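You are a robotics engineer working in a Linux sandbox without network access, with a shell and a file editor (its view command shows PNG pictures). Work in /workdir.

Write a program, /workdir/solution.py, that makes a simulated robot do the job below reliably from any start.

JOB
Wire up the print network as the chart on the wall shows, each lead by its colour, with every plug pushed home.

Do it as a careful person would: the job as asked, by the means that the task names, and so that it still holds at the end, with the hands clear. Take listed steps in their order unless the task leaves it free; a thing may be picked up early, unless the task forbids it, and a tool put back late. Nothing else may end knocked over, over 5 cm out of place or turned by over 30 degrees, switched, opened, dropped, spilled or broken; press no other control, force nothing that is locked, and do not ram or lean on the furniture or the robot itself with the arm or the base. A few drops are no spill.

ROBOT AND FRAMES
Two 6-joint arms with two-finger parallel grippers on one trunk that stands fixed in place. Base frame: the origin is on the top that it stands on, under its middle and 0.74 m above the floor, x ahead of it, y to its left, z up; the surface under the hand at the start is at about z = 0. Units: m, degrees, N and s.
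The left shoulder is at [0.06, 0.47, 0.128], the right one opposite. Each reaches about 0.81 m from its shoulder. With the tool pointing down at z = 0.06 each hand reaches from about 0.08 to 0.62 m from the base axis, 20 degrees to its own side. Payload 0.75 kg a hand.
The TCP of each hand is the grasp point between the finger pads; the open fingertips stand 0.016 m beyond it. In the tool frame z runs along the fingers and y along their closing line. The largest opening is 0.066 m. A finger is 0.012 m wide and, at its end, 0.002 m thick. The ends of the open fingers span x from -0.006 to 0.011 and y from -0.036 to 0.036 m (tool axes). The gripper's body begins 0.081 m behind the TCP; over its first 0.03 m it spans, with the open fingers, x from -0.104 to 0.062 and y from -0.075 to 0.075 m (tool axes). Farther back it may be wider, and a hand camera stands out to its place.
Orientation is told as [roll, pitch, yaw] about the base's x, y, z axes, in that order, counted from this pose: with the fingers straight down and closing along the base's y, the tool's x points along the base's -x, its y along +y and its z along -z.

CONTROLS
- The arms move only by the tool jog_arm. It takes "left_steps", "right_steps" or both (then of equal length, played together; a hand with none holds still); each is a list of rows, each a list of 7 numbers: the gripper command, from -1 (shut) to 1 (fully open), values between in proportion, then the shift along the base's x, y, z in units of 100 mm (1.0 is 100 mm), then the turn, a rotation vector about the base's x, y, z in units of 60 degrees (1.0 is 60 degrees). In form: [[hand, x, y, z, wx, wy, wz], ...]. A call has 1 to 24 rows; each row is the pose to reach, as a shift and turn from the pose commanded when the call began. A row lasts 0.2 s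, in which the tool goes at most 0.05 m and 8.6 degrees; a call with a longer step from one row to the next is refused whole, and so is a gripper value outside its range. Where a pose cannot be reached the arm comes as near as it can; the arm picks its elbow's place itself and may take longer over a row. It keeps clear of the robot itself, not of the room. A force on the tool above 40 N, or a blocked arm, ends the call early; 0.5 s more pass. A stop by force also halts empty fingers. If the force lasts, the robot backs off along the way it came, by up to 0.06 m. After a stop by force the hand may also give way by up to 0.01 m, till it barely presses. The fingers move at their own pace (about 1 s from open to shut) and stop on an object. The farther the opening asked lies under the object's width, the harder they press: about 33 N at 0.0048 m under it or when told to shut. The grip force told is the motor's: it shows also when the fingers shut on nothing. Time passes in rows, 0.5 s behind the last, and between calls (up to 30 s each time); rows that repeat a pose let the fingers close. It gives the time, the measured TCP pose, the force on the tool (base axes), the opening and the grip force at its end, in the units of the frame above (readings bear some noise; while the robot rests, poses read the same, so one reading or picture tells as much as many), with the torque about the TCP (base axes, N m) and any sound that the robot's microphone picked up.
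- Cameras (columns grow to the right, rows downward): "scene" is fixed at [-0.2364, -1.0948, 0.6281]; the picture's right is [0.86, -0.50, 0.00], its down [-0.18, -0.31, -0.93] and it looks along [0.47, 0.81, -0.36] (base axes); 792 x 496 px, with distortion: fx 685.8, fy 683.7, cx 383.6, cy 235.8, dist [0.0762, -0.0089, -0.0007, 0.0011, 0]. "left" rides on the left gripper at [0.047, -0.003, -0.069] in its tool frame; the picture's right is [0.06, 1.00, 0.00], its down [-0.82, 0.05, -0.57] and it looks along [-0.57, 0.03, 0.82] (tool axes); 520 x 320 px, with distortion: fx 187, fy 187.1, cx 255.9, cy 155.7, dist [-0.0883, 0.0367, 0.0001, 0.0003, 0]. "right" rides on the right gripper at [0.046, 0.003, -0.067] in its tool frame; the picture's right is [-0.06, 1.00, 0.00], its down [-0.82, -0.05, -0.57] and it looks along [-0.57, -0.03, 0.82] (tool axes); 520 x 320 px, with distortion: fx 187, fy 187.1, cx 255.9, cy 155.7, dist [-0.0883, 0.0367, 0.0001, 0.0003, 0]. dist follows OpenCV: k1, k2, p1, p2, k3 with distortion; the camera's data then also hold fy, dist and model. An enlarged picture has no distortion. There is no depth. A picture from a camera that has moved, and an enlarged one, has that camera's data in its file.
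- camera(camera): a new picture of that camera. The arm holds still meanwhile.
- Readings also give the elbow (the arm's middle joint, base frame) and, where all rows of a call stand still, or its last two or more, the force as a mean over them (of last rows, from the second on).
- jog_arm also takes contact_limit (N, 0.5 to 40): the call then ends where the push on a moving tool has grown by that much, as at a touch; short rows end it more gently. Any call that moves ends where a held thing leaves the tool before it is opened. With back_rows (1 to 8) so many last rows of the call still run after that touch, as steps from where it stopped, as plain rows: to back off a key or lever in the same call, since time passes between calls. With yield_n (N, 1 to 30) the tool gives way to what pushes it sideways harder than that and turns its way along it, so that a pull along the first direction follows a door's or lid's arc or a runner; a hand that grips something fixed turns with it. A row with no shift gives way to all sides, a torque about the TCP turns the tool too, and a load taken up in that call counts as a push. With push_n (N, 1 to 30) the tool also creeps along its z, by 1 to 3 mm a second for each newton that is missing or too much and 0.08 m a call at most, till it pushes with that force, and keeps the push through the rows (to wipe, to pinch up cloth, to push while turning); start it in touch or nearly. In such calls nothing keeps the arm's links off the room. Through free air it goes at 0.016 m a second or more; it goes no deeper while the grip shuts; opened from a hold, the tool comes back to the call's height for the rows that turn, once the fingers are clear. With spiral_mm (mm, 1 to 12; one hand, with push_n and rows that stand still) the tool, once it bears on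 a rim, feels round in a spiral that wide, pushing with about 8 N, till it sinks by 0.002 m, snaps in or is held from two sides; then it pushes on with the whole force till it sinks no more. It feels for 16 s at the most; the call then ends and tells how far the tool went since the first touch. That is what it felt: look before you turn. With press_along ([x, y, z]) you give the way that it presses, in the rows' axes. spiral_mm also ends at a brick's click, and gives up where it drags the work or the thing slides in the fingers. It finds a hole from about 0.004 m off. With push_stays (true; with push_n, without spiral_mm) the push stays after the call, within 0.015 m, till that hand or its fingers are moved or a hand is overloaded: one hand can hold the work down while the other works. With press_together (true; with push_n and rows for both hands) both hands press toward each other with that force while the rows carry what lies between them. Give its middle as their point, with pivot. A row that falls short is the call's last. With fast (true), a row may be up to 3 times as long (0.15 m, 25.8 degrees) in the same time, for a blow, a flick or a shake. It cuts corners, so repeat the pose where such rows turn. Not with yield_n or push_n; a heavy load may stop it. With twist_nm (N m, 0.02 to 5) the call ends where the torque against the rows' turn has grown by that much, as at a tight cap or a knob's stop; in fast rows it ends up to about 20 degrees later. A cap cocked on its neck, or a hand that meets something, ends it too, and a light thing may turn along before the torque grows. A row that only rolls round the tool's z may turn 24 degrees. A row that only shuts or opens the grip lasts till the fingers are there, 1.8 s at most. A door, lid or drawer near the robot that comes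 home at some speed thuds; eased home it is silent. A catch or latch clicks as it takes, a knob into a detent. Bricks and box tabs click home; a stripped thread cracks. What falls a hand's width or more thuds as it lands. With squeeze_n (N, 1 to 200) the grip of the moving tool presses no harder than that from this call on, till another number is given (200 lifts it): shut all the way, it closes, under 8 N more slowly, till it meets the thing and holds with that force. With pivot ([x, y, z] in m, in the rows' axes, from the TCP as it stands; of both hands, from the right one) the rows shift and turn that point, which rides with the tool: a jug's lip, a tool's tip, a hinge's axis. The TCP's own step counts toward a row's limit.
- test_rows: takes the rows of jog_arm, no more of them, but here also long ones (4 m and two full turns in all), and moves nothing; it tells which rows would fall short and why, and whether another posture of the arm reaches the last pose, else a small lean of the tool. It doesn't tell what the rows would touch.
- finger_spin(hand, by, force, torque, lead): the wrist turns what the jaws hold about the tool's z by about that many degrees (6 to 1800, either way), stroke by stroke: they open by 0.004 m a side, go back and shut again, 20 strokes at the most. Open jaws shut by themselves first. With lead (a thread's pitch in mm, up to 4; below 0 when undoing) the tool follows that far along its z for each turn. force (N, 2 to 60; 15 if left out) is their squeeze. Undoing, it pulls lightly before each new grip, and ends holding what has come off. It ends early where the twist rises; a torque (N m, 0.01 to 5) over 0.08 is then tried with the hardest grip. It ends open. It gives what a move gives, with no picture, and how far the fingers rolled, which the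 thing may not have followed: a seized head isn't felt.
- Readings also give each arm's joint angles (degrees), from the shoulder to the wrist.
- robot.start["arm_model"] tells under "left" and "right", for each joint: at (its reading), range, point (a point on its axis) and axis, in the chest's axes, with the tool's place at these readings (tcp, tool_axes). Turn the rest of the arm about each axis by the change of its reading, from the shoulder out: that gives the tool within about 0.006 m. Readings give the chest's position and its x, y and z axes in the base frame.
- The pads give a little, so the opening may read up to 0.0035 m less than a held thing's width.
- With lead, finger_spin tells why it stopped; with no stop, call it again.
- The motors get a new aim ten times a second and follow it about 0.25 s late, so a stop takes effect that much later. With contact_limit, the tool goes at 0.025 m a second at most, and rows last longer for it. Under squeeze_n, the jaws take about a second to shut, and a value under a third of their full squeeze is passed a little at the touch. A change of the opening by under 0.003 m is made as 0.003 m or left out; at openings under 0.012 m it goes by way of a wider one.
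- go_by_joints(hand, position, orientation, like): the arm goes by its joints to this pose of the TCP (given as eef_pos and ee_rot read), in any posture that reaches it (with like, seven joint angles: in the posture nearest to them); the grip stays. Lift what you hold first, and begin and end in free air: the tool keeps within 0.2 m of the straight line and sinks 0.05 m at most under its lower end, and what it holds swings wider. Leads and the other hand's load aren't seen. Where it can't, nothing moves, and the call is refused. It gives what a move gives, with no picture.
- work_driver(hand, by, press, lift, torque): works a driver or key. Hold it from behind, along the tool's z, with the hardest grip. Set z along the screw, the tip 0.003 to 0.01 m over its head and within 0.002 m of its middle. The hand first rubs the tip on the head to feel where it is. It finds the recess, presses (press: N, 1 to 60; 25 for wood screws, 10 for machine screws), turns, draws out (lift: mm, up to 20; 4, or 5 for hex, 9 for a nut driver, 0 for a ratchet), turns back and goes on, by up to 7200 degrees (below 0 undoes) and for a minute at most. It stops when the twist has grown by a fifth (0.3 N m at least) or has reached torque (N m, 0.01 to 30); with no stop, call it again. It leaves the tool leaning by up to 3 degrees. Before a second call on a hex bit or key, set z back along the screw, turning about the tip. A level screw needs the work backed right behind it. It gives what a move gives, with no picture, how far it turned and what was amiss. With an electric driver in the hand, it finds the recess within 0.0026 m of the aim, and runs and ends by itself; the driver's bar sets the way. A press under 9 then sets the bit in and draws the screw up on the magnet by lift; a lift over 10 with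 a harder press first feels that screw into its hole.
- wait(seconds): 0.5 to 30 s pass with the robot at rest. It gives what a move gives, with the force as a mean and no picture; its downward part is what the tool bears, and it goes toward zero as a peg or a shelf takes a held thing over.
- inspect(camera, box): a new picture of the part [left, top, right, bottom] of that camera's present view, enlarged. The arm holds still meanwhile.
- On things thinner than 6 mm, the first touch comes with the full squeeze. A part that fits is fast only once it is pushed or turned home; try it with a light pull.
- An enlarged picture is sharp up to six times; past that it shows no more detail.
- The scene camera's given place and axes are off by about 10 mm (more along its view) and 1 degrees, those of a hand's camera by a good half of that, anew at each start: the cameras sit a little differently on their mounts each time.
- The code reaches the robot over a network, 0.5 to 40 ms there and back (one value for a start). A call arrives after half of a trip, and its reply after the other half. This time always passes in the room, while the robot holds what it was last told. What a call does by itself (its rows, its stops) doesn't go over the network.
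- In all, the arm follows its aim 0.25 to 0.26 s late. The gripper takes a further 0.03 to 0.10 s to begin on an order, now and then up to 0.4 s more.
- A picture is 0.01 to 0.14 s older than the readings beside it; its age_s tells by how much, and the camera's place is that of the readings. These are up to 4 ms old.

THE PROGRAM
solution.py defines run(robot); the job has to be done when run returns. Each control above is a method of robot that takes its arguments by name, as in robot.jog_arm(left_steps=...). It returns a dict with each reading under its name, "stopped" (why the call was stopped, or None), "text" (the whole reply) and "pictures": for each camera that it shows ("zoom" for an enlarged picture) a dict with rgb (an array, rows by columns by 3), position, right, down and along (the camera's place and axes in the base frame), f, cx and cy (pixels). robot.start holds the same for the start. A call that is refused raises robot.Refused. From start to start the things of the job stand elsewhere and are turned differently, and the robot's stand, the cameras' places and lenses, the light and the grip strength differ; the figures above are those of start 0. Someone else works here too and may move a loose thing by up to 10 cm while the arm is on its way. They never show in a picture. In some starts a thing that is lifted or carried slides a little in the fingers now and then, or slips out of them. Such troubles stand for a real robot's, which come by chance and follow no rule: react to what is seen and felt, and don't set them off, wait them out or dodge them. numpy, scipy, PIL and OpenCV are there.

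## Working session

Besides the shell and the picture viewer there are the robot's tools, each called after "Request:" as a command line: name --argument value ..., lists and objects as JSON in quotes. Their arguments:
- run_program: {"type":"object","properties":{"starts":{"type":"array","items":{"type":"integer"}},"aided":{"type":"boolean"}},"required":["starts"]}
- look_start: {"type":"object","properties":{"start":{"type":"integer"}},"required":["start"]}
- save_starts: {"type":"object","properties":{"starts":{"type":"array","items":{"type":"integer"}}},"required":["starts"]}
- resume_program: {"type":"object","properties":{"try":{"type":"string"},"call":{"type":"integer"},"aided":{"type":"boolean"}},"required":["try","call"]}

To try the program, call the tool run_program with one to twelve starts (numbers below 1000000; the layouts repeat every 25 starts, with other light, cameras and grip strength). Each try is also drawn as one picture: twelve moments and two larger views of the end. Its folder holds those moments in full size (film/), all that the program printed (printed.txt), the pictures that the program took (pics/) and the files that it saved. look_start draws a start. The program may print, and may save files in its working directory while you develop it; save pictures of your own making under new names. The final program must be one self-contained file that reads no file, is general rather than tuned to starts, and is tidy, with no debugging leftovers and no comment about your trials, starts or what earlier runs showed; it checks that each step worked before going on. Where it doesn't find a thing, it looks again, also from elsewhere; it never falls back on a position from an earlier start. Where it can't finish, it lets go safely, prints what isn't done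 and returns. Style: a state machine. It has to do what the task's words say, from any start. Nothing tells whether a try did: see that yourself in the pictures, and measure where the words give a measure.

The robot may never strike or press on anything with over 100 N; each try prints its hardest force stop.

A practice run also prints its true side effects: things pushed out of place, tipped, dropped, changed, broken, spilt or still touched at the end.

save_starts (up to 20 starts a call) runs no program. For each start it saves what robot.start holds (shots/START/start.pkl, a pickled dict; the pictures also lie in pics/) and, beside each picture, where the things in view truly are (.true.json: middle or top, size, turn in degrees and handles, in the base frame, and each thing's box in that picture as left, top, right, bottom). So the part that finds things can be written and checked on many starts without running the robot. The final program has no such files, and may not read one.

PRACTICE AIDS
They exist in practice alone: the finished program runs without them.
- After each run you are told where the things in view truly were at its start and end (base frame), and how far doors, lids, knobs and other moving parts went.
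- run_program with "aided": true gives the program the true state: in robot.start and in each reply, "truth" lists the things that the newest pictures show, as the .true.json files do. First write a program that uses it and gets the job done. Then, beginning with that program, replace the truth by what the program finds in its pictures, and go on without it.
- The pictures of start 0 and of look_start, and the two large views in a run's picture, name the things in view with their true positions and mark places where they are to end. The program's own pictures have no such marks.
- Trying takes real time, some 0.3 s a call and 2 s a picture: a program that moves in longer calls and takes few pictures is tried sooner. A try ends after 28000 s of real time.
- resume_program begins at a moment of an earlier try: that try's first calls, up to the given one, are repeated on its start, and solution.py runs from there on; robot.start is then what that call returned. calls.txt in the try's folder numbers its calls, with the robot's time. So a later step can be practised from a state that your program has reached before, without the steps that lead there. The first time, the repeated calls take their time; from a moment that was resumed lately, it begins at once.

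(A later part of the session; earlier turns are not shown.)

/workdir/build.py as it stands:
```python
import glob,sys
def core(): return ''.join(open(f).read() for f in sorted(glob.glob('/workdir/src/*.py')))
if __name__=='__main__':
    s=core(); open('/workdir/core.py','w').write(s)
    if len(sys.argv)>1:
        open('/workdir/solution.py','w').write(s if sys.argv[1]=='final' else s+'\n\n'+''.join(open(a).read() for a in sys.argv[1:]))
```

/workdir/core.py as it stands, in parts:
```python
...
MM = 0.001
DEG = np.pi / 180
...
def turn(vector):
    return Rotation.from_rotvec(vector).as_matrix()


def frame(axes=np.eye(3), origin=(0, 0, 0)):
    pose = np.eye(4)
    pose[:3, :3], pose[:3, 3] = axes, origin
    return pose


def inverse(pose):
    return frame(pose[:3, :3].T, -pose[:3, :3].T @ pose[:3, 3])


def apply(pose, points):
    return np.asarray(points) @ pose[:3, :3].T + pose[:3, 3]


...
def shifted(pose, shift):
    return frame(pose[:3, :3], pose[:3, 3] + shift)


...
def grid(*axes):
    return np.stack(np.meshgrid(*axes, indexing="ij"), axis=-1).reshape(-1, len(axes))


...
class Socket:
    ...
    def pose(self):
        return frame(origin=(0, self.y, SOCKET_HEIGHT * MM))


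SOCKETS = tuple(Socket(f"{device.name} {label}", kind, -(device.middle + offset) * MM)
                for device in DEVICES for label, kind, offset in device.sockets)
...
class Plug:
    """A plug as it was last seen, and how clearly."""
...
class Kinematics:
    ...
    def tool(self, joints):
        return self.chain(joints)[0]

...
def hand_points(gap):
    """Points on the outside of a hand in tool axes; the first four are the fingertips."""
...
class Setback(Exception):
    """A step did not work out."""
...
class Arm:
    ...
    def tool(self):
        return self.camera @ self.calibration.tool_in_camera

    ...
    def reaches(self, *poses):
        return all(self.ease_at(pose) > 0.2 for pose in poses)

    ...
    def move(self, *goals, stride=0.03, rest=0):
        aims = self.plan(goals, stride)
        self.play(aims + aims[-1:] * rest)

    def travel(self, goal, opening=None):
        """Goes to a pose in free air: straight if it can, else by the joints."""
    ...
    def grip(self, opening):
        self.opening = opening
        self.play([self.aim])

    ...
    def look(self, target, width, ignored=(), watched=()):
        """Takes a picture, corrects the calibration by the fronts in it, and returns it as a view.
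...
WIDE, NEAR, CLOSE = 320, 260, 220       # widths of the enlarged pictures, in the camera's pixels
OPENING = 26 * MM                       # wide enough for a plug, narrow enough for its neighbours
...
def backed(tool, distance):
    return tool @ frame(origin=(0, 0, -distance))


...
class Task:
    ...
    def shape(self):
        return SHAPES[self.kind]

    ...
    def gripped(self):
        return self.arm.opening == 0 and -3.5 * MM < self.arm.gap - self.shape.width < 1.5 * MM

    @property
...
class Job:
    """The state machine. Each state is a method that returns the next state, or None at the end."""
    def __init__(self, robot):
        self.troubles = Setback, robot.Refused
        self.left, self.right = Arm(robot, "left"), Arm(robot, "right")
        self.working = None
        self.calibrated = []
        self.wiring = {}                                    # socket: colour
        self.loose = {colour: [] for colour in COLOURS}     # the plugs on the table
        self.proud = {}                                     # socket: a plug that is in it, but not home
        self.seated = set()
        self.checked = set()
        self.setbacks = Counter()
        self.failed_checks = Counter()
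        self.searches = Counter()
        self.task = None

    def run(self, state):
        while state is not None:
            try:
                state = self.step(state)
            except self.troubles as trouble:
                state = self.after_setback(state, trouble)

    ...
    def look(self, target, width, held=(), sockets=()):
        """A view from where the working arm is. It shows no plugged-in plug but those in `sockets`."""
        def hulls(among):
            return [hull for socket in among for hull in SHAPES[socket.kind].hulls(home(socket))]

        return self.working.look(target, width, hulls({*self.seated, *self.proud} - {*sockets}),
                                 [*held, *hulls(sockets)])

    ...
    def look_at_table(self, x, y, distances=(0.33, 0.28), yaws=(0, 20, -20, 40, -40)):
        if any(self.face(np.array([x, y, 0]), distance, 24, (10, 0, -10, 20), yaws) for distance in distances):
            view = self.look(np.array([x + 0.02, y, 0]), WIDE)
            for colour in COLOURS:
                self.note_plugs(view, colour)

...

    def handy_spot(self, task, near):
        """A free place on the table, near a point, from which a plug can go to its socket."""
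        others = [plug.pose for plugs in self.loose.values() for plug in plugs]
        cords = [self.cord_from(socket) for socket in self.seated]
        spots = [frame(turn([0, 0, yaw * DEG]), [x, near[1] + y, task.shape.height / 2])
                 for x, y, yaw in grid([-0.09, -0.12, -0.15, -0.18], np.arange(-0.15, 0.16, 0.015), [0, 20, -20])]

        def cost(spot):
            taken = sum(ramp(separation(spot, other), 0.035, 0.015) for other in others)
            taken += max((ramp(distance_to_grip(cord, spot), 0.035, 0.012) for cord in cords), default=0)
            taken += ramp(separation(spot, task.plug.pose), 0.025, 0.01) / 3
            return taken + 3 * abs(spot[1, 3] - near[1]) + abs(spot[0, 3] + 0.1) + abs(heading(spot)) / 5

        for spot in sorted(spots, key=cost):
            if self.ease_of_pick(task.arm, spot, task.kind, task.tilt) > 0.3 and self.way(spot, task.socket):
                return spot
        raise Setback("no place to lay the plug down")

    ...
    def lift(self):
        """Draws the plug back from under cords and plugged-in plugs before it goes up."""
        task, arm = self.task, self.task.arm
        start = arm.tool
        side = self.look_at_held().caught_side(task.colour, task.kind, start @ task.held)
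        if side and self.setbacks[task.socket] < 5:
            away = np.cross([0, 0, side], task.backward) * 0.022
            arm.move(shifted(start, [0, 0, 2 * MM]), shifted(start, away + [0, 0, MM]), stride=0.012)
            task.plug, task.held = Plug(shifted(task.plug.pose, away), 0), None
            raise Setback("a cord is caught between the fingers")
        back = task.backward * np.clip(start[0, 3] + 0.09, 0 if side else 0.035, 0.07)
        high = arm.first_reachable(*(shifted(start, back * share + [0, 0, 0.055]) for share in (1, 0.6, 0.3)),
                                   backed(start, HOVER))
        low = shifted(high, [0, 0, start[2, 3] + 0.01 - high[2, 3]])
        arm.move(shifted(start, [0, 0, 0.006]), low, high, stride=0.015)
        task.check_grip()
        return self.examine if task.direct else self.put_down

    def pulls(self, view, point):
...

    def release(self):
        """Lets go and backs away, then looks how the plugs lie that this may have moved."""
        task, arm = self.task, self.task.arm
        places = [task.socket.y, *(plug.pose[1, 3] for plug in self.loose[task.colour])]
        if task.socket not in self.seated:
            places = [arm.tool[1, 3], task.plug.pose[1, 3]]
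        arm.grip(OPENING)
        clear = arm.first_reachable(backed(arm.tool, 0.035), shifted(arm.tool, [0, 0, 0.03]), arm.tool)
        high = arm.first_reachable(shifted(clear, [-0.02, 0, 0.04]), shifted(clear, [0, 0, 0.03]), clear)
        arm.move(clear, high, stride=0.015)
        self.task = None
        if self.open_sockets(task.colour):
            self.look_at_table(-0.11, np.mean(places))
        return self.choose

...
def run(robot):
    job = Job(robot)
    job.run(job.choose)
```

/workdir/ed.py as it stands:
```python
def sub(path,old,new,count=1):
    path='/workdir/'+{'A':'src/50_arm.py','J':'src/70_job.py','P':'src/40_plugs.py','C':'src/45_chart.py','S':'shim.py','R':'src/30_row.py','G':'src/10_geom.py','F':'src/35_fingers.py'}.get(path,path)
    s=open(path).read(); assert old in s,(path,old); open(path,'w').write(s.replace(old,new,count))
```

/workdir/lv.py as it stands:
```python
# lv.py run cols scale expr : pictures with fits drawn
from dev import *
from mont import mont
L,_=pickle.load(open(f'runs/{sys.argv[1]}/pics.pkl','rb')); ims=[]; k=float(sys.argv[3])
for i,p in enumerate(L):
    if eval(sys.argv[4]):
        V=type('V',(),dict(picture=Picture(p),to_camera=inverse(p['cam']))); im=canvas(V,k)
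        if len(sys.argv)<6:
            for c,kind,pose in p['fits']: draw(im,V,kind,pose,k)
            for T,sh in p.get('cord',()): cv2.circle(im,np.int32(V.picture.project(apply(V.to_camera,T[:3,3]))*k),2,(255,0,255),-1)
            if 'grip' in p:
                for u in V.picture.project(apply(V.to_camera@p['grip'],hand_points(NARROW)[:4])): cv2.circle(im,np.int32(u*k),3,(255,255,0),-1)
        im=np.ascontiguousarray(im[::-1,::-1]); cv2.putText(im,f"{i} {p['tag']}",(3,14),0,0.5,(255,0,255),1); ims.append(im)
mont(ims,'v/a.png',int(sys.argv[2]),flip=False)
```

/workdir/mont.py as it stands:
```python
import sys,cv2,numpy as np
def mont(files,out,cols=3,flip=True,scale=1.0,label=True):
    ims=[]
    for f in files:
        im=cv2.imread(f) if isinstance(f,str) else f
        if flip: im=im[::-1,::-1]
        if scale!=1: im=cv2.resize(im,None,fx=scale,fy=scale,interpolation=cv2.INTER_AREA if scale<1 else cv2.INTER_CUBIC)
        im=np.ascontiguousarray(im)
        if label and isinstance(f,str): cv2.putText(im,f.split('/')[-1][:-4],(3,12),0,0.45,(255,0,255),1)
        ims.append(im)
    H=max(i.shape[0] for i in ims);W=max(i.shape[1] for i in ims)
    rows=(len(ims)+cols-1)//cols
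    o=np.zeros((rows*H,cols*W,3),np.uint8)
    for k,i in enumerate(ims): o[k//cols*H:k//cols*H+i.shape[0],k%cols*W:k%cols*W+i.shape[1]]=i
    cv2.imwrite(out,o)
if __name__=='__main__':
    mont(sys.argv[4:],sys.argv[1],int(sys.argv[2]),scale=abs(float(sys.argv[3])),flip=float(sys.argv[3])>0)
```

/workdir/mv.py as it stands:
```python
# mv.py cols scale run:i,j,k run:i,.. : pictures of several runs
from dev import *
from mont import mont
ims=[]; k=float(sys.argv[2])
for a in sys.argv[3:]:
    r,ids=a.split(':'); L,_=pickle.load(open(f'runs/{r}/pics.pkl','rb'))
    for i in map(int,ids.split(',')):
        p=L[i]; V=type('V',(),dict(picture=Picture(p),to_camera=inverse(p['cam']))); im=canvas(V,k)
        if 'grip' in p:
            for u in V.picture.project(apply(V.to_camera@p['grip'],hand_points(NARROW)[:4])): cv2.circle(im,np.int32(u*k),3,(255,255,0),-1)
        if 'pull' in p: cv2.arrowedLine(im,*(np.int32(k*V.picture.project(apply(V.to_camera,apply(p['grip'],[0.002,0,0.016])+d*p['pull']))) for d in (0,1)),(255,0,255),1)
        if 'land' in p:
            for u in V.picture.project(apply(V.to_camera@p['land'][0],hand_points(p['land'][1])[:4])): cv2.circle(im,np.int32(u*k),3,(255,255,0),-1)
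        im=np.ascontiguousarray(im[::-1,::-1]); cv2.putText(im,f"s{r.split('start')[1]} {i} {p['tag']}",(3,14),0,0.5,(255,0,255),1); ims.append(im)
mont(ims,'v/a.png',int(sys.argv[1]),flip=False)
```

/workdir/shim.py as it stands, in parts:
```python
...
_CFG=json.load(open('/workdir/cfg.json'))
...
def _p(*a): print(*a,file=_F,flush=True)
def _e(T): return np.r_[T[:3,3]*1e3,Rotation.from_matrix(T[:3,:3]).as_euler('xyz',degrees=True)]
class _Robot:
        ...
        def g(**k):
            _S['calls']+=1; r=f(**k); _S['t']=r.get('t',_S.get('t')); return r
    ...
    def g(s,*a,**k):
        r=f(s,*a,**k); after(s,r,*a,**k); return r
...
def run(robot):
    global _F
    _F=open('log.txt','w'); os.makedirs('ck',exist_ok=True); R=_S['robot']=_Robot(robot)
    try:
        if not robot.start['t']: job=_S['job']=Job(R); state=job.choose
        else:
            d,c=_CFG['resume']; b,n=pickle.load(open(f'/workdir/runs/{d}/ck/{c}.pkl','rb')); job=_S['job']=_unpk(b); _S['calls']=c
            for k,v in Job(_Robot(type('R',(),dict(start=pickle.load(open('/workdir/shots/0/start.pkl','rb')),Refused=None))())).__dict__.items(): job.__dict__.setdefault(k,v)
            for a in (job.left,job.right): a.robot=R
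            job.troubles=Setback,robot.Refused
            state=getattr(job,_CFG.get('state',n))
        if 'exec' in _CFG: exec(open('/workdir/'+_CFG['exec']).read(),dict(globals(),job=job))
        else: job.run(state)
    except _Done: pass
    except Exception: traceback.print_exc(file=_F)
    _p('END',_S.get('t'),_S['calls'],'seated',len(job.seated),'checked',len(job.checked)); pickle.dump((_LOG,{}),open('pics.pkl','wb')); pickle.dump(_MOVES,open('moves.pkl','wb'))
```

View /workdir/v/a.png

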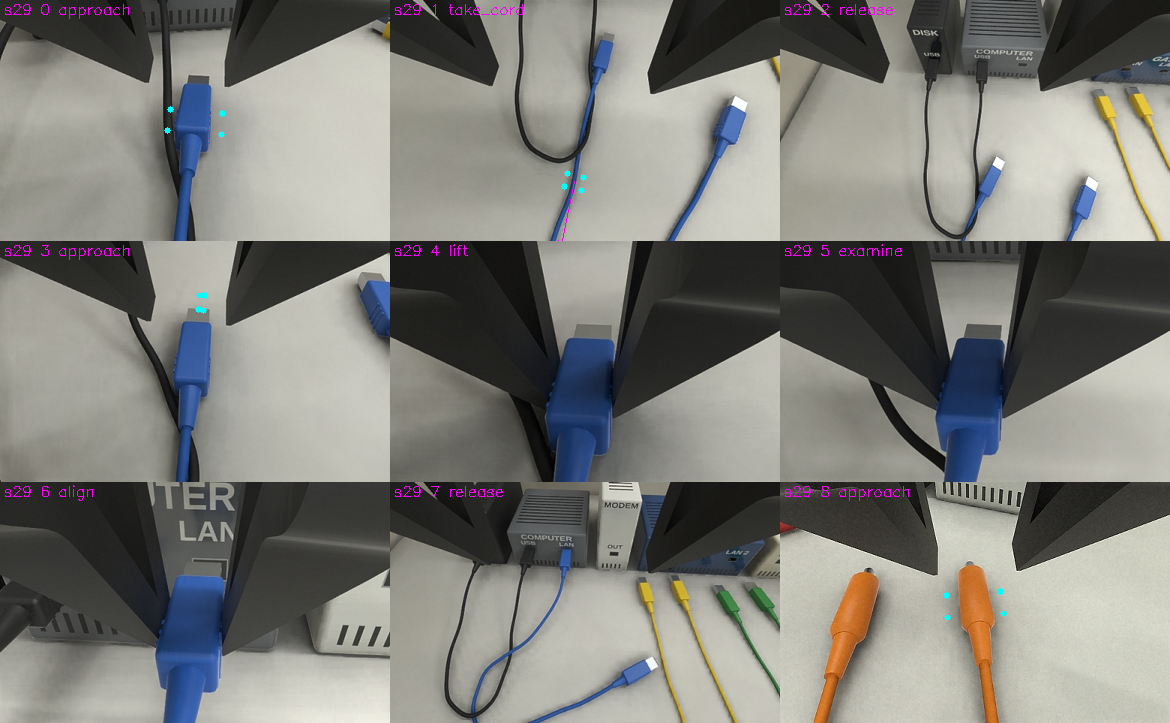

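```bash
cd /workdir && python3 - <<'E'
import glob,pickle,collections,numpy as np
for d in sorted(glob.glob('runs/041_*')+glob.glob('runs/037_*')):
    L,_=pickle.load(open(d+'/pics.pkl','rb')); g=collections.defaultdict(list)
    for i,p in enumerate(L):
        if p['tag']=='lift' and p['task']['kind']!='dc': g[p['task']['kind']+p['hand'][0]].append('%.1f'%(p['gap']*1e3)+('(%d)'%i if p['gap']<{'lan':.01355,'usb':.0145}[p['task']['kind']] else ''))
    print(d[5:],' | '.join(k+' '+' '.join(v) for k,v in sorted(g.items())))
E
```

```text
037_start15 lanl 13.8 13.8 13.8 13.8 | lanr 13.8 13.8 | usbl 14.8 14.8 | usbr 14.8 14.8
037_start16 lanl 13.9 13.9 13.9 13.9 | lanr 13.9 13.9 | usbl 14.7 14.7 | usbr 14.7 14.7
037_start17 lanl 13.7 13.7 14.0 14.0 13.7 | lanr 13.7 14.0 | usbl 14.8 14.8 | usbr 14.8 14.8
037_start18 lanl 13.9 13.9 13.9 13.9 | lanr 13.9 13.9 | usbl 14.8 14.8 | usbr 14.8 14.8
037_start19 lanl 14.0 13.7 13.7 13.7 13.7 14.0 | lanr 13.7 | usbl 14.8 14.8 | usbr 14.8 14.8
037_start20 lanl 13.8 13.8 13.8 13.8 | lanr 13.8 13.8 | usbl 14.8 14.8 | usbr 14.8 14.8
037_start21 lanl 13.8 14.0 14.0 13.8 13.8 13.8 | usbl 14.8 14.8 | usbr 14.8 14.8 14.8
037_start22 lanl 13.7 14.0 13.7 13.7 14.0 | lanr 13.7 13.7 | usbl 14.8 14.8 | usbr 14.8 14.8
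037_start23 lanl 13.8 13.8 13.9 13.8 | lanr 13.8 13.8 | usbl 14.7 14.7 | usbr 14.7 14.7
037_start24 lanl 13.8 13.8 13.8 14.1 | lanr 13.8 13.8 | usbl 14.7 14.7 | usbr 14.7 14.7
041_start25 lanl 13.9 13.9 13.9 13.9 | lanr 13.9 13.9 | usbl 14.9 14.9 | usbr 14.9 14.9
041_start27 lanl 13.8 13.9 13.9 13.8 | lanr 13.8 13.8 | usbl 14.8 14.8 | usbr 15.0 14.8
041_start29 lanl 14.0 13.7 13.7 13.7 13.7 13.3(155) 13.3(170) 13.3(181) 13.3(193) | lanr 13.7 | usbl 14.8 14.8 14.8 14.8 14.8 | usbr 14.8 14.8
041_start30 lanl 13.7 13.7 13.7 13.7 13.7 13.7 | lanr 13.7 13.3(50) 13.7 | usbl 14.8 14.8 | usbr 14.8 14.8
041_start31 lanl 13.9 13.9 13.9 13.9 | lanr 13.9 13.9 | usbl 14.7 14.7 14.7 | usbr 14.7 14.7
041_start32 lanl 13.9 13.9 13.9 13.9 | lanr 13.9 13.9 | usbl 15.0 15.0 | usbr 15.0 15.0
041_start33 lanl 13.8 13.8 13.8 13.8 13.9 13.8 13.8 | lanr 13.8 | usbl 14.7 14.7 | usbr 14.7 14.7
041_start34 lanl 13.9 13.9 13.9 13.9 | lanr 13.9 13.9 | usbl 14.9 14.9 14.9 | usbr 14.9 14.9
041_start35 lanl 13.9 13.9 13.9 13.9 | lanr 13.9 13.9 13.9 13.9 | usbl 14.9 14.9 | usbr 14.9 14.9
041_start36 lanl 13.9 13.9 13.9 13.9 | lanr 13.9 13.9 | usbl 14.9 14.9 | usbr 14.9 14.9
041_start37 lanl 13.7 13.7 14.1 13.7 13.7 13.7 | usbl 14.8 14.8 | usbr 14.8 14.8 14.8
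041_start38 lanl 13.8 13.8 13.8 13.8 | lanr 13.8 13.8 | usbl 14.8 14.8 | usbr 14.8 14.8
```

```bash
cd /workdir && python3 - <<'E'
from ed import sub
sub('J','''        return self.arm.opening == 0 and -3.5 * MM < self.arm.gap - self.shape.width < 1.5 * MM
''','''        return self.arm.opening == 0 and self.shape.height - 3 * MM < self.arm.gap < self.shape.width + 1.5 * MM

    @property
    def on_its_side(self):
        """Whether the fingers, whose pads give a little, hold the plug by its top and its underside."""
        return self.kind != "dc" and self.arm.gap < self.shape.height - 0.45 * MM
''')
sub('J','''        return self.examine if task.direct else self.put_down
''','''        return self.roll_over if task.on_its_side else self.examine if task.direct else self.put_down
''')
sub('J','''    def release(self):
''','''    def roll_over(self):
        """Lays the plug down on its next face, nose first, so that the hand stays off the table."""
        task, arm = self.task, self.task.arm
        spot = self.handy_spot(task, arm.tool[:3, 3], 0.15)
        side = (-1) ** self.rolls[task.socket]
        self.rolls[task.socket] += 1
        for roll, pitch, yaw in grid([75, 65], [25, 35, 45], [0, 25, -25, 50, -50]) * DEG:
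            plug = spot @ frame(turn([0, 0, yaw]) @ turn([0, pitch, 0]) @ turn([side * roll, 0, 0]))
            lowest = apply(plug, np.vstack([task.shape.body, task.shape.nose]))[:, 2].min()
            goal = shifted(plug, [0, 0, MM - lowest]) @ inverse(task.held)
            above = shifted(goal, [0, 0, 0.04])
            if apply(goal, hand_points(OPENING)[6:])[:, 2].min() > 0.015 and arm.reaches(goal, above):
                arm.travel(above)
                arm.move(goal, stride=0.012, rest=1)
                task.plug = Plug(spot, 0)
                self.setbacks[task.socket] += 1
                return self.release
        raise Setback("the hand can't turn the plug over here")

    def release(self):
''')
sub('J','''        self.searches = Counter()
''','''        self.searches = Counter()
        self.rolls = Counter()
''')
sub('J','''    def handy_spot(self, task, near):
        """A free place on the table, near a point, from which a plug can go to its socket."""''','''    def handy_spot(self, task, near, room=0.09):
        """A free place near a point, with so much room before it, from which a plug can go to its socket."""''')
sub('J','grid([-0.09, -0.12, -0.15, -0.18], np.arange','grid(np.arange(-room, -0.2, -0.03), np.arange')
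sub('S',"        if 'exec' in _CFG:","        for s in SOCKETS: job.rolls[s]+=_CFG.get('rolls',0)\n        if 'exec' in _CFG:")
E
python3 build.py shim.py;  echo '{"resume":["041_start30",213],"calls":275}' > cfg.json
```

```text
(no output)
```

Request:
resume_program --try "041_start30" --call 213

```text
start 30: the program ran to its end; ended at 438 s after 65 calls; force stops 0; side effects: net blue lead a is still touched; picture: runs/047_start30/film.png
truly, at the start (base frame, m): black usb lead middle [0.274, 0.397, 0.003]; black usb plug middle [0.391, 0.41, 0.006], turned -97.0 degrees; black usb plug middle [0.385, 0.357, 0.006], turned -97.0 degrees; blue network lead middle [0.222, 0.199, 0.003]; blue network plug middle [0.337, 0.232, 0.007], turned -87.0 degrees; blue network plug middle [0.34, 0.179, 0.007], turned -87.0 degrees; yellow network lead middle [0.319, 0.225, 0.004]; yellow network plug middle [0.437, 0.243, 0.007], turned -94.0 degrees; yellow network plug middle [0.433, 0.189, 0.007], turned -94.0 degrees; green network lead middle [0.316, 0.137, 0.003]; green network plug middle [0.438, 0.139, 0.007], turned -107.0 degrees; green network plug middle [0.422, 0.087, 0.007], turned -107.0 degrees; grey usb lead middle [0.297, -0.138, 0.003]; grey usb plug middle [0.413, -0.118, 0.006], turned -94.0 degrees; grey usb plug middle [0.41, -0.172, 0.006], turned -94.0 degrees; red power lead middle [0.244, -0.311, 0.003]
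truly, at the end (base frame, m): black usb lead middle [0.337, 0.346, 0.027]; black usb plug middle [0.449, 0.384, 0.047], turned -90.0 degrees; black usb plug middle [0.449, 0.311, 0.047], turned -90.0 degrees; blue network lead middle [0.349, 0.147, 0.023]; blue network plug middle [0.45, 0.252, 0.046], turned -91.0 degrees; blue network plug middle [0.451, 0.047, 0.046], turned -90.0 degrees; yellow network lead middle [0.324, 0.12, 0.013]; yellow network plug middle [0.411, 0.208, 0.007], turned -60.0 degrees; yellow network plug middle [0.45, 0.101, 0.045], turned -90.0 degrees; green network lead middle [0.305, -0.084, 0.03]; green network plug middle [0.451, -0.08, 0.046], turned -90.0 degrees; green network plug middle [0.287, 0.029, 0.008], turned 65.0 degrees; grey usb lead middle [0.328, -0.145, 0.013]; grey usb plug middle [0.449, -0.126, 0.047], turned -89.0 degrees; grey usb plug middle [0.43, -0.178, 0.006], turned -86.0 degrees; red power lead middle [0.244, -0.311, 0.003]
```

```bash
cd /workdir && python3 sm.py 047 v | cut -c1-260; grep -n "roll_over" runs/047*/log.txt; python3 mv.py 3 0.75 047_start30:0,1,2,3,4,5,6,7,8
```

```text
### 047_start30 ['END 438.3 278 seated 8 checked 0']
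#213 green GATEWAY LAN 2 right 35 (-126,-31,7;53) 0.95
  SEARCH #227
#229 blue GATEWAY LAN 1 left 30 (-128,131,7;3) 0.98 h(4.9,-10.2,-3.6|0.83) at(-0.1,-0.9,3.6) E:sank(5.,-0.4,2.8) push4->(11.8,-0.2,2.8)
#257 blue COMPUTER LAN left 30 (-124,165,7;53) 0.96 h(3.8,-9.5,1.4|0.80) at(-1.2,-0.,2.8) E:sank(5.6,-0.2,0.6)
  check 0 
11:  roll_over #221 t=354.7 
```

View /workdir/v/a.png

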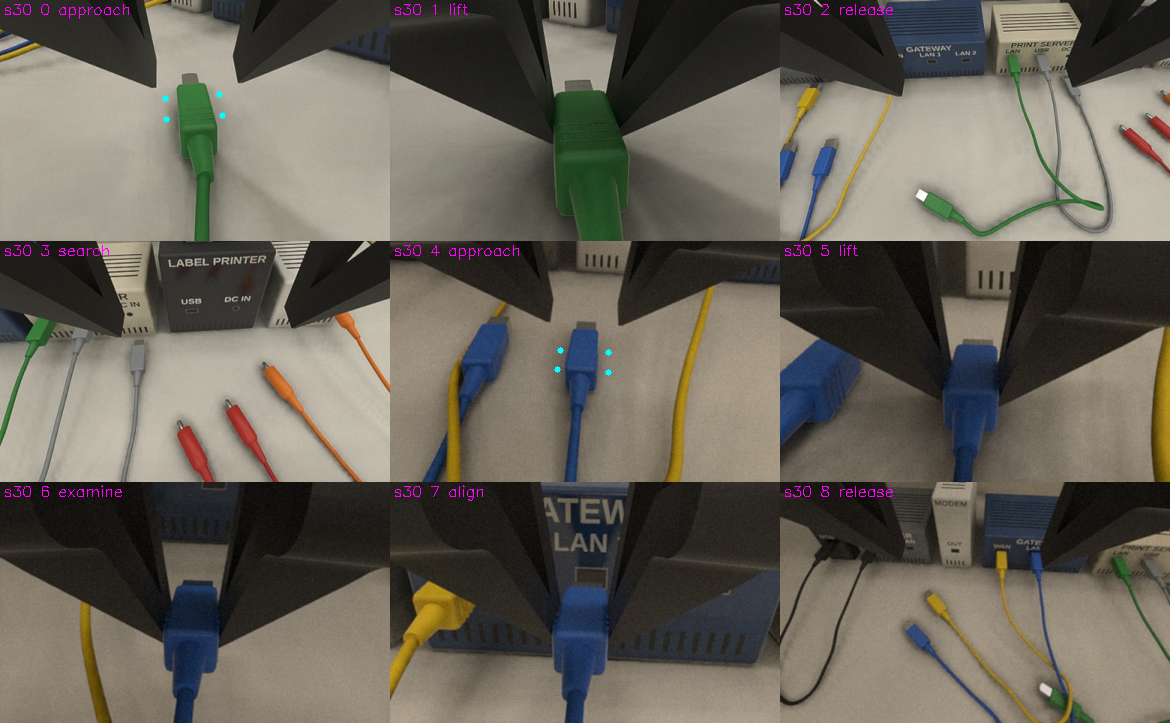

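```bash
cd /workdir && cat > x1.py <<'E'
_c=Job.cost
Job.cost=lambda j,p,s:_c(j,p,s)-10*(j.wiring[s]=='green')
for s in SOCKETS: job.searches[s]+=2
job.run(job.choose)
E
echo '{"resume":["047_start30",227],"calls":290,"exec":"x1.py"}' > cfg.json; ls runs/047_start30/ck | head -20 | tr '\n' ' '
```

```text
213.pkl 216.pkl 219.pkl 221.pkl 223.pkl 227.pkl 229.pkl 233.pkl 236.pkl 238.pkl 240.pkl 247.pkl 248.pkl 253.pkl 257.pkl 260.pkl 263.pkl 265.pkl 267.pkl 273.pkl 
```

Request:
resume_program --try "047_start30" --call 227 --aided true

```text
start 30: the program ran to its end; ended at 472 s after 67 calls; force stops 0; side effects: none; picture: runs/048_start30/film.png
truly, at the start (base frame, m): black usb lead middle [0.274, 0.397, 0.003]; black usb plug middle [0.391, 0.41, 0.006], turned -97.0 degrees; black usb plug middle [0.385, 0.357, 0.006], turned -97.0 degrees; blue network lead middle [0.222, 0.199, 0.003]; blue network plug middle [0.337, 0.232, 0.007], turned -87.0 degrees; blue network plug middle [0.34, 0.179, 0.007], turned -87.0 degrees; yellow network lead middle [0.319, 0.225, 0.004]; yellow network plug middle [0.437, 0.243, 0.007], turned -94.0 degrees; yellow network plug middle [0.433, 0.189, 0.007], turned -94.0 degrees; green network lead middle [0.316, 0.137, 0.003]; green network plug middle [0.438, 0.139, 0.007], turned -107.0 degrees; green network plug middle [0.422, 0.087, 0.007], turned -107.0 degrees; grey usb lead middle [0.297, -0.138, 0.003]; grey usb plug middle [0.413, -0.118, 0.006], turned -94.0 degrees; grey usb plug middle [0.41, -0.172, 0.006], turned -94.0 degrees; red power lead middle [0.244, -0.311, 0.003]
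truly, at the end (base frame, m): black usb lead middle [0.337, 0.346, 0.027]; black usb plug middle [0.449, 0.384, 0.047], turned -90.0 degrees; blue network lead middle [0.348, 0.147, 0.023]; blue network plug middle [0.45, 0.252, 0.045], turned -91.0 degrees; blue network plug middle [0.451, 0.047, 0.046], turned -90.0 degrees; yellow network lead middle [0.325, 0.121, 0.012]; yellow network plug middle [0.414, 0.211, 0.007], turned -58.0 degrees; yellow network plug middle [0.45, 0.101, 0.046], turned -90.0 degrees; green network lead middle [0.297, -0.083, 0.029]; green network plug middle [0.451, -0.08, 0.046], turned -90.0 degrees; green network plug middle [0.252, 0.033, 0.008], turned 114.0 degrees; grey usb lead middle [0.328, -0.145, 0.013]; grey usb plug middle [0.449, -0.126, 0.047], turned -89.0 degrees; grey usb plug middle [0.43, -0.178, 0.006], turned -86.0 degrees; red power lead middle [0.244, -0.311, 0.003]; red power plug middle [0.341, -0.238, 0.007], turned -61.0 degrees
```

```bash
cd /workdir && python3 sm.py 048 v | cut -c1-460; grep -n "roll_over" runs/048*/log.txt; python3 mv.py 3 0.75 048_start30:0,1,2,3,4,5; python3 - <<'E'
import pickle
L,_=pickle.load(open('/workdir/runs/048_start30/pics.pkl','rb'))
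for i,p in enumerate(L[:8]):
    print(i,[{k:v for k,v in t.items() if k not in('box','handles')} for t in p['truth'] or [] if 'green' in t['name'] and 'plug' in t['name']])
E
```

```text
### 048_start30 ['END 472.2 294 seated 8 checked 0']
#227 green GATEWAY LAN 2 right 25 INDIRECT-CORD (-184,-17,7;62) 0.98
#238 blue GATEWAY LAN 1 left 30 (-129,130,7;3) 0.99 h(4.5,-9.2,-2.7|0.80) at(-2.5,0.6,1.4) E:sank(6.2,-0.7,2.2) push4->(11.8,-0.3,2.5)
#265 blue COMPUTER LAN left 30 (-124,162,7;53) 0.97 h(2.4,-11.6,-1.2|0.89) at(-1.2,1.5,2.2) E:sank(6.4,0.3,0.7) push2->(10.2,0.2,1.1)
#289 yellow MODEM OUT left 30 (-77,148,7;47) 0.90
  check 0 
0 [{'name': 'green network plug', 'centre': [0.451, -0.08, 0.046], 'size': [0.015, 0.014, 0.061], 'yaw': -90.0, 'tilt': 90, 'foot_top_z': [0.039, 0.054]}, {'name': 'green network plug', 'centre': [0.285, 0.03, 0.008], 'size': [0.015, 0.014, 0.061], 'yaw': 74.0, 'tilt': 90, 'foot_top_z': [0.0, 0.015]}]
1 [{'name': 'green network plug', 'centre': [0.451, -0.08, 0.046], 'size': [0.015, 0.014, 0.061], 'yaw': -90.0, 'tilt': 90, 'foot_top_z': [0.039, 0.054]}, {'name': 'green network plug', 'centre': [0.252, 0.033, 0.008], 'size': [0.015, 0.014, 0.061], 'yaw': 133.0, 'tilt': 90, 'foot_top_z': [0.0, 0.015]}]
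2 [{'name': 'green network plug', 'centre': [0.451, -0.08, 0.046], 'size': [0.015, 0.014, 0.061], 'yaw': -90.0, 'tilt': 90, 'foot_top_z': [0.039, 0.054]}, {'name': 'green network plug', 'centre': [0.252, 0.033, 0.008], 'size': [0.015, 0.014, 0.061], 'yaw': 133.0, 'tilt': 90, 'foot_top_z': [0.0, 0.015]}]
3 [{'name': 'green network plug', 'centre': [0.451, -0.08, 0.046], 'size': [0.015, 0.014, 0.061], 'yaw': -90.0, 'tilt': 90, 'foot_top_z': [0.039, 0.054]}, {'name': 'green network plug', 'centre': [0.252, 0.033, 0.008], 'size': [0.015, 0.014, 0.061], 'yaw': 133.0, 'tilt': 90, 'foot_top_z': [0.0, 0.015]}]
4 [{'name': 'green network plug', 'centre': [0.451, -0.08, 0.046], 'size': [0.015, 0.014, 0.061], 'yaw': -90.0, 'tilt': 90, 'foot_top_z': [0.039, 0.054]}, {'name': 'green network plug', 'centre': [0.252, 0.033, 0.008], 'size': [0.015, 0.014, 0.061], 'yaw': 133.0, 'tilt': 90, 'foot_top_z': [0.0, 0.015]}]
5 [{'name': 'green network plug', 'centre': [0.451, -0.08, 0.046], 'size': [0.015, 0.014, 0.061], 'yaw': -90.0, 'tilt': 90, 'foot_top_z': [0.039, 0.054]}, {'name': 'green network plug', 'centre': [0.252, 0.033, 0.008], 'size': [0.015, 0.014, 0.061], 'yaw': 131.0, 'tilt': 90, 'foot_top_z': [0.0, 0.015]}]
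6 [{'name': 'green network plug', 'centre': [0.451, -0.08, 0.046], 'size': [0.015, 0.014, 0.061], 'yaw': -90.0, 'tilt': 90, 'foot_top_z': [0.039, 0.054]}, {'name': 'green network plug', 'centre': [0.251, 0.033, 0.008], 'size': [0.015, 0.014, 0.061], 'yaw': 115.0, 'tilt': 90, 'foot_top_z': [0.0, 0.015]}]
7 [{'name': 'green network plug', 'centre': [0.451, -0.08, 0.046], 'size': [0.015, 0.014, 0.061], 'yaw': -90.0, 'tilt': 90, 'foot_top_z': [0.039, 0.054]}, {'name': 'green network plug', 'centre': [0.251, 0.033, 0.008], 'size': [0.015, 0.014, 0.061], 'yaw': 115.0, 'tilt': 90, 'foot_top_z': [0.0, 0.015]}]
```

View /workdir/v/a.png

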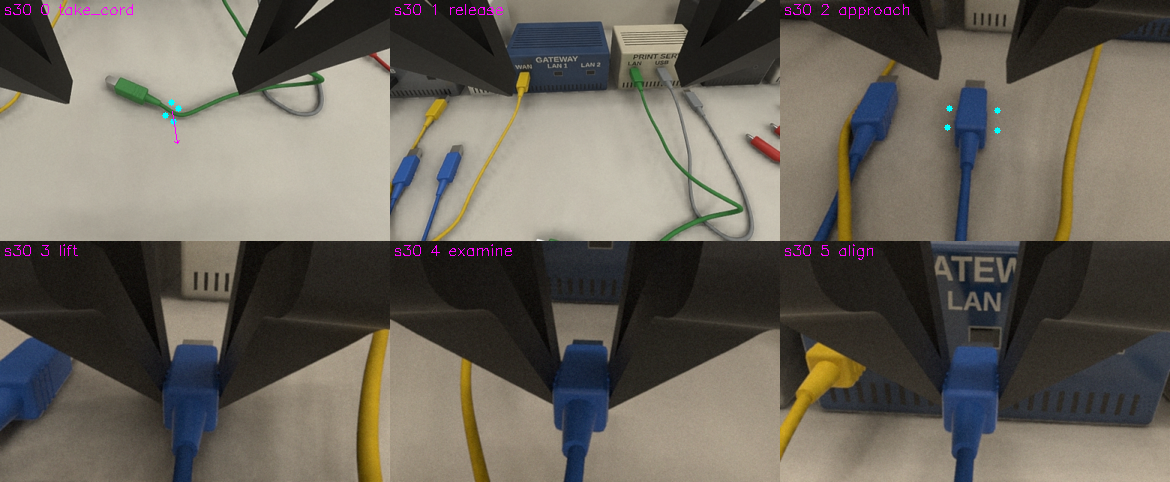

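```bash
cd /workdir && cat > x1.py <<'E'
t=job.task; a=t.arm
def shot(tag):
    _S['state']=tag; job.look(a.tool[:3,3],WIDE)
    r=a.robot.inspect(camera='scene',box=[330,120,560,264]); cv2.imwrite(f'sc{len(_LOG)}.png',np.uint8(r['pictures']['zoom']['rgb'])[:,:,::-1])
    _p(tag,'gap',a.gap,_e(a.tool@t.held),[(x['centre'],x['yaw'],x['tilt']) for x in r.get('truth') or [] if x['name'].startswith(t.colour) and 'plug' in x['name']])
job.roll_over(); shot('down')
a.grip(OPENING); shot('open')
a.move(backed(a.tool,0.035),stride=0.015); shot('back')
E
echo '{"resume":["047_start30",221],"exec":"x1.py","rolls":1}' > cfg.json
```

```text
(no output)
```

Request:
resume_program --try "047_start30" --call 221 --aided true

```text
start 30: the program ran to its end; ended at 363 s after 10 calls; force stops 0; side effects: none; picture: runs/049_start30/film.png
truly, at the start (base frame, m): black usb lead middle [0.274, 0.397, 0.003]; black usb plug middle [0.391, 0.41, 0.006], turned -97.0 degrees; black usb plug middle [0.385, 0.357, 0.006], turned -97.0 degrees; blue network lead middle [0.222, 0.199, 0.003]; blue network plug middle [0.337, 0.232, 0.007], turned -87.0 degrees; blue network plug middle [0.34, 0.179, 0.007], turned -87.0 degrees; yellow network lead middle [0.319, 0.225, 0.004]; yellow network plug middle [0.437, 0.243, 0.007], turned -94.0 degrees; yellow network plug middle [0.433, 0.189, 0.007], turned -94.0 degrees; green network lead middle [0.316, 0.137, 0.003]; green network plug middle [0.438, 0.139, 0.007], turned -107.0 degrees; green network plug middle [0.422, 0.087, 0.007], turned -107.0 degrees; grey usb lead middle [0.297, -0.138, 0.003]; grey usb plug middle [0.413, -0.118, 0.006], turned -94.0 degrees; grey usb plug middle [0.41,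 -0.172, 0.006], turned -94.0 degrees; red power lead middle [0.244, -0.311, 0.003]
truly, at the end (base frame, m): black usb lead middle [0.337, 0.346, 0.027]; black usb plug middle [0.449, 0.384, 0.047], turned -90.0 degrees; black usb plug middle [0.449, 0.311, 0.047], turned -90.0 degrees; blue network lead middle [0.223, 0.197, 0.003]; blue network plug middle [0.338, 0.229, 0.007], turned -81.0 degrees; blue network plug middle [0.34, 0.179, 0.007], turned -87.0 degrees; yellow network lead middle [0.331, 0.176, 0.016]; yellow network plug middle [0.435, 0.241, 0.007], turned -92.0 degrees; yellow network plug middle [0.45, 0.101, 0.045], turned -90.0 degrees; green network lead middle [0.331, -0.116, 0.019]; green network plug middle [0.451, -0.08, 0.046], turned -90.0 degrees; green network plug middle [0.301, -0.008, 0.008], turned -12.0 degrees; grey usb lead middle [0.327, -0.144, 0.012]; grey usb plug middle [0.449, -0.126, 0.047], turned -89.0 degrees; grey usb plug middle [0.428, -0.178, 0.006], turned -86.0 degrees; red power lead middle [0.244, -0.311, 0.003]
```

```bash
cd /workdir && cat runs/049*/log.txt | cut -c1-250; python3 mv.py 3 0.75 049_start30:0,1,2
```

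```text
    spot [-180.   -55.2    0. ]
    pic 0 marks 645 645 [-0.7 -0.2 -0.1  0.2  0.2 -0. ] chi 1
down gap 0.0133 [-179.8  -57.8   28.3  -64.7   45.    50.7] [([0.451, -0.08, 0.046], -90.0, 90), ([0.286, -0.009, 0.033], -61.0, 44)]
    pic 1 marks 541 541 [-0.2  0.2  0.2  0.   0.1 -0.1] chi 1
open gap 0.0261 [-180.4  -59.3   25.6  -65.1   45.5   50.2] [([0.451, -0.08, 0.046], -90.0, 90), ([0.301, -0.008, 0.008], -12.0, 90)]
    pic 2 marks 944 944 [ 0.1 -0.3  0.3  0.   0.1 -0.1] chi 1
back gap 0.0261 [-203.3  -42.5   48.1  -65.1   45.    50.1] [([0.451, -0.08, 0.046], -90.0, 90), ([0.301, -0.008, 0.008], -12.0, 90)]
END 362.8 231 seated 6 checked 0
```

View /workdir/v/a.png

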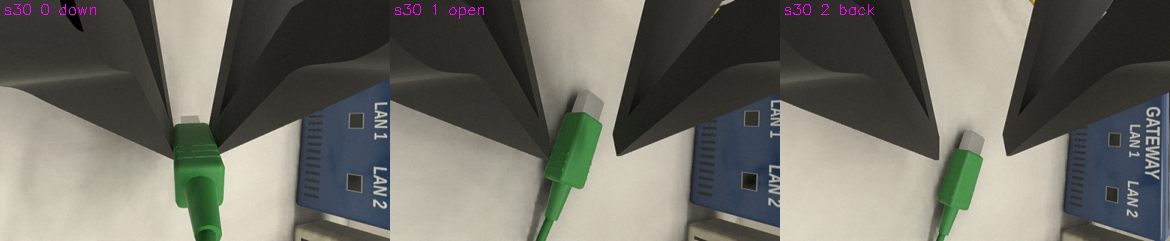

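```bash
cd /workdir && python3 - <<'E'
from ed import sub
sub('J','''        for roll, pitch, yaw in grid([75, 65], [25, 35, 45], [0, 25, -25, 50, -50]) * DEG:
''','''        turns = grid([50, 57, 65], [15, 25, 35, 45], [0, 20, -20, 40, -40, 60, -60]) * DEG
        for roll, pitch, yaw in sorted(turns, key=lambda angles: np.abs(angles) @ [-2, 0.5, 1]):
''')
sub('J',"self.setbacks[socket] % 4 == 3","self.setbacks[socket] % 5 == 4")
sub('J','''        places = [task.socket.y, *(plug.pose[1, 3] for plug in self.loose[task.colour])]
        if task.socket not in self.seated:
            places = [arm.tool[1, 3], task.plug.pose[1, 3]]
''','''        poses = [task.socket.pose, *(plug.pose for plug in self.loose[task.colour])]
        if task.socket not in self.seated:
            poses = [arm.tool, task.plug.pose]
        x, y = np.mean([pose[:2, 3] for pose in poses], axis=0)
''')
sub('J',"self.look_at_table(-0.11, np.mean(places))","self.look_at_table(min(x, -0.11), y)")
E
python3 build.py shim.py; cat > x1.py <<'E'
_c=Job.cost
Job.cost=lambda j,p,s:_c(j,p,s)-10*(j.wiring[s]=='green')
for s in SOCKETS: job.searches[s]+=2
job.run(job.choose)
E
echo '{"resume":["041_start30",213],"calls":310,"exec":"x1.py"}' > cfg.json
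```

```text
(no output)
```

Request:
resume_program --try "041_start30" --call 213

```text
start 30: the program ran to its end; ended at 514 s after 101 calls; force stops 0; side effects: net green lead is still touched; picture: runs/050_start30/film.png
truly, at the start (base frame, m): black usb lead middle [0.274, 0.397, 0.003]; black usb plug middle [0.391, 0.41, 0.006], turned -97.0 degrees; black usb plug middle [0.385, 0.357, 0.006], turned -97.0 degrees; blue network lead middle [0.222, 0.199, 0.003]; blue network plug middle [0.337, 0.232, 0.007], turned -87.0 degrees; blue network plug middle [0.34, 0.179, 0.007], turned -87.0 degrees; yellow network lead middle [0.319, 0.225, 0.004]; yellow network plug middle [0.437, 0.243, 0.007], turned -94.0 degrees; yellow network plug middle [0.433, 0.189, 0.007], turned -94.0 degrees; green network lead middle [0.316, 0.137, 0.003]; green network plug middle [0.438, 0.139, 0.007], turned -107.0 degrees; green network plug middle [0.422, 0.087, 0.007], turned -107.0 degrees; grey usb lead middle [0.297, -0.138, 0.003]; grey usb plug middle [0.413, -0.118, 0.006], turned -94.0 degrees; grey usb plug middle [0.41, -0.172, 0.006], turned -94.0 degrees; red power lead middle [0.244, -0.311, 0.003]
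truly, at the end (base frame, m): black usb lead middle [0.337, 0.346, 0.027]; black usb plug middle [0.449, 0.384, 0.047], turned -90.0 degrees; black usb plug middle [0.449, 0.311, 0.047], turned -90.0 degrees; blue network lead middle [0.223, 0.197, 0.003]; blue network plug middle [0.338, 0.229, 0.007], turned -81.0 degrees; blue network plug middle [0.34, 0.179, 0.007], turned -87.0 degrees; yellow network lead middle [0.331, 0.176, 0.016]; yellow network plug middle [0.435, 0.241, 0.007], turned -92.0 degrees; yellow network plug middle [0.45, 0.101, 0.045], turned -90.0 degrees; green network lead middle [0.323, -0.116, 0.027]; green network plug middle [0.451, -0.08, 0.046], turned -90.0 degrees; green network plug middle [0.302, -0.016, 0.008], turned -27.0 degrees; grey usb lead middle [0.328, -0.145, 0.01]; grey usb plug middle [0.449, -0.126, 0.044], turned -90.0 degrees; grey usb plug middle [0.432, -0.179, 0.006], turned -87.0 degrees; red power lead middle [0.244, -0.311, 0.003]
```

```bash
cd /workdir && python3 sm.py 050 v | cut -c1-460; grep -n "roll_over" runs/050*/log.txt; python3 lv.py 050_start30 4 0.6 'i<16' x
```

```text
### 050_start30 ['END 513.9 314 seated 6 checked 0']
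#213 green GATEWAY LAN 2 right 35 (-126,-31,7;53) 0.95
#227 green GATEWAY LAN 2 right 25 (-185,-18,7;59) 0.94
#241 green GATEWAY LAN 2 right 30 INDIRECT-CORD (-134,-52,7;54) 0.67
#252 green GATEWAY LAN 2 right 30 (-178,-70,7;62) 0.94
#266 green GATEWAY LAN 2 right 40 (-115,-8,7;38) 0.94
#280 green GATEWAY LAN 2 right 25 (-154,-37,6;62) 0.99
#294 green GATEWAY LAN 2 right 30 (-127,-69,7;28) 0.93
#308 green GATEWAY LAN 2 right 30 INDIRECT-CORD (-167,-62,7;60) 0.85
  check 0 
13:  roll_over #221 t=354.8 
29:  roll_over #235 t=379.5 
56:  roll_over #260 t=422.0 
72:  roll_over #274 t=446.6 
89:  roll_over #288 t=466.8 
105:  roll_over #302 t=490.7 
```

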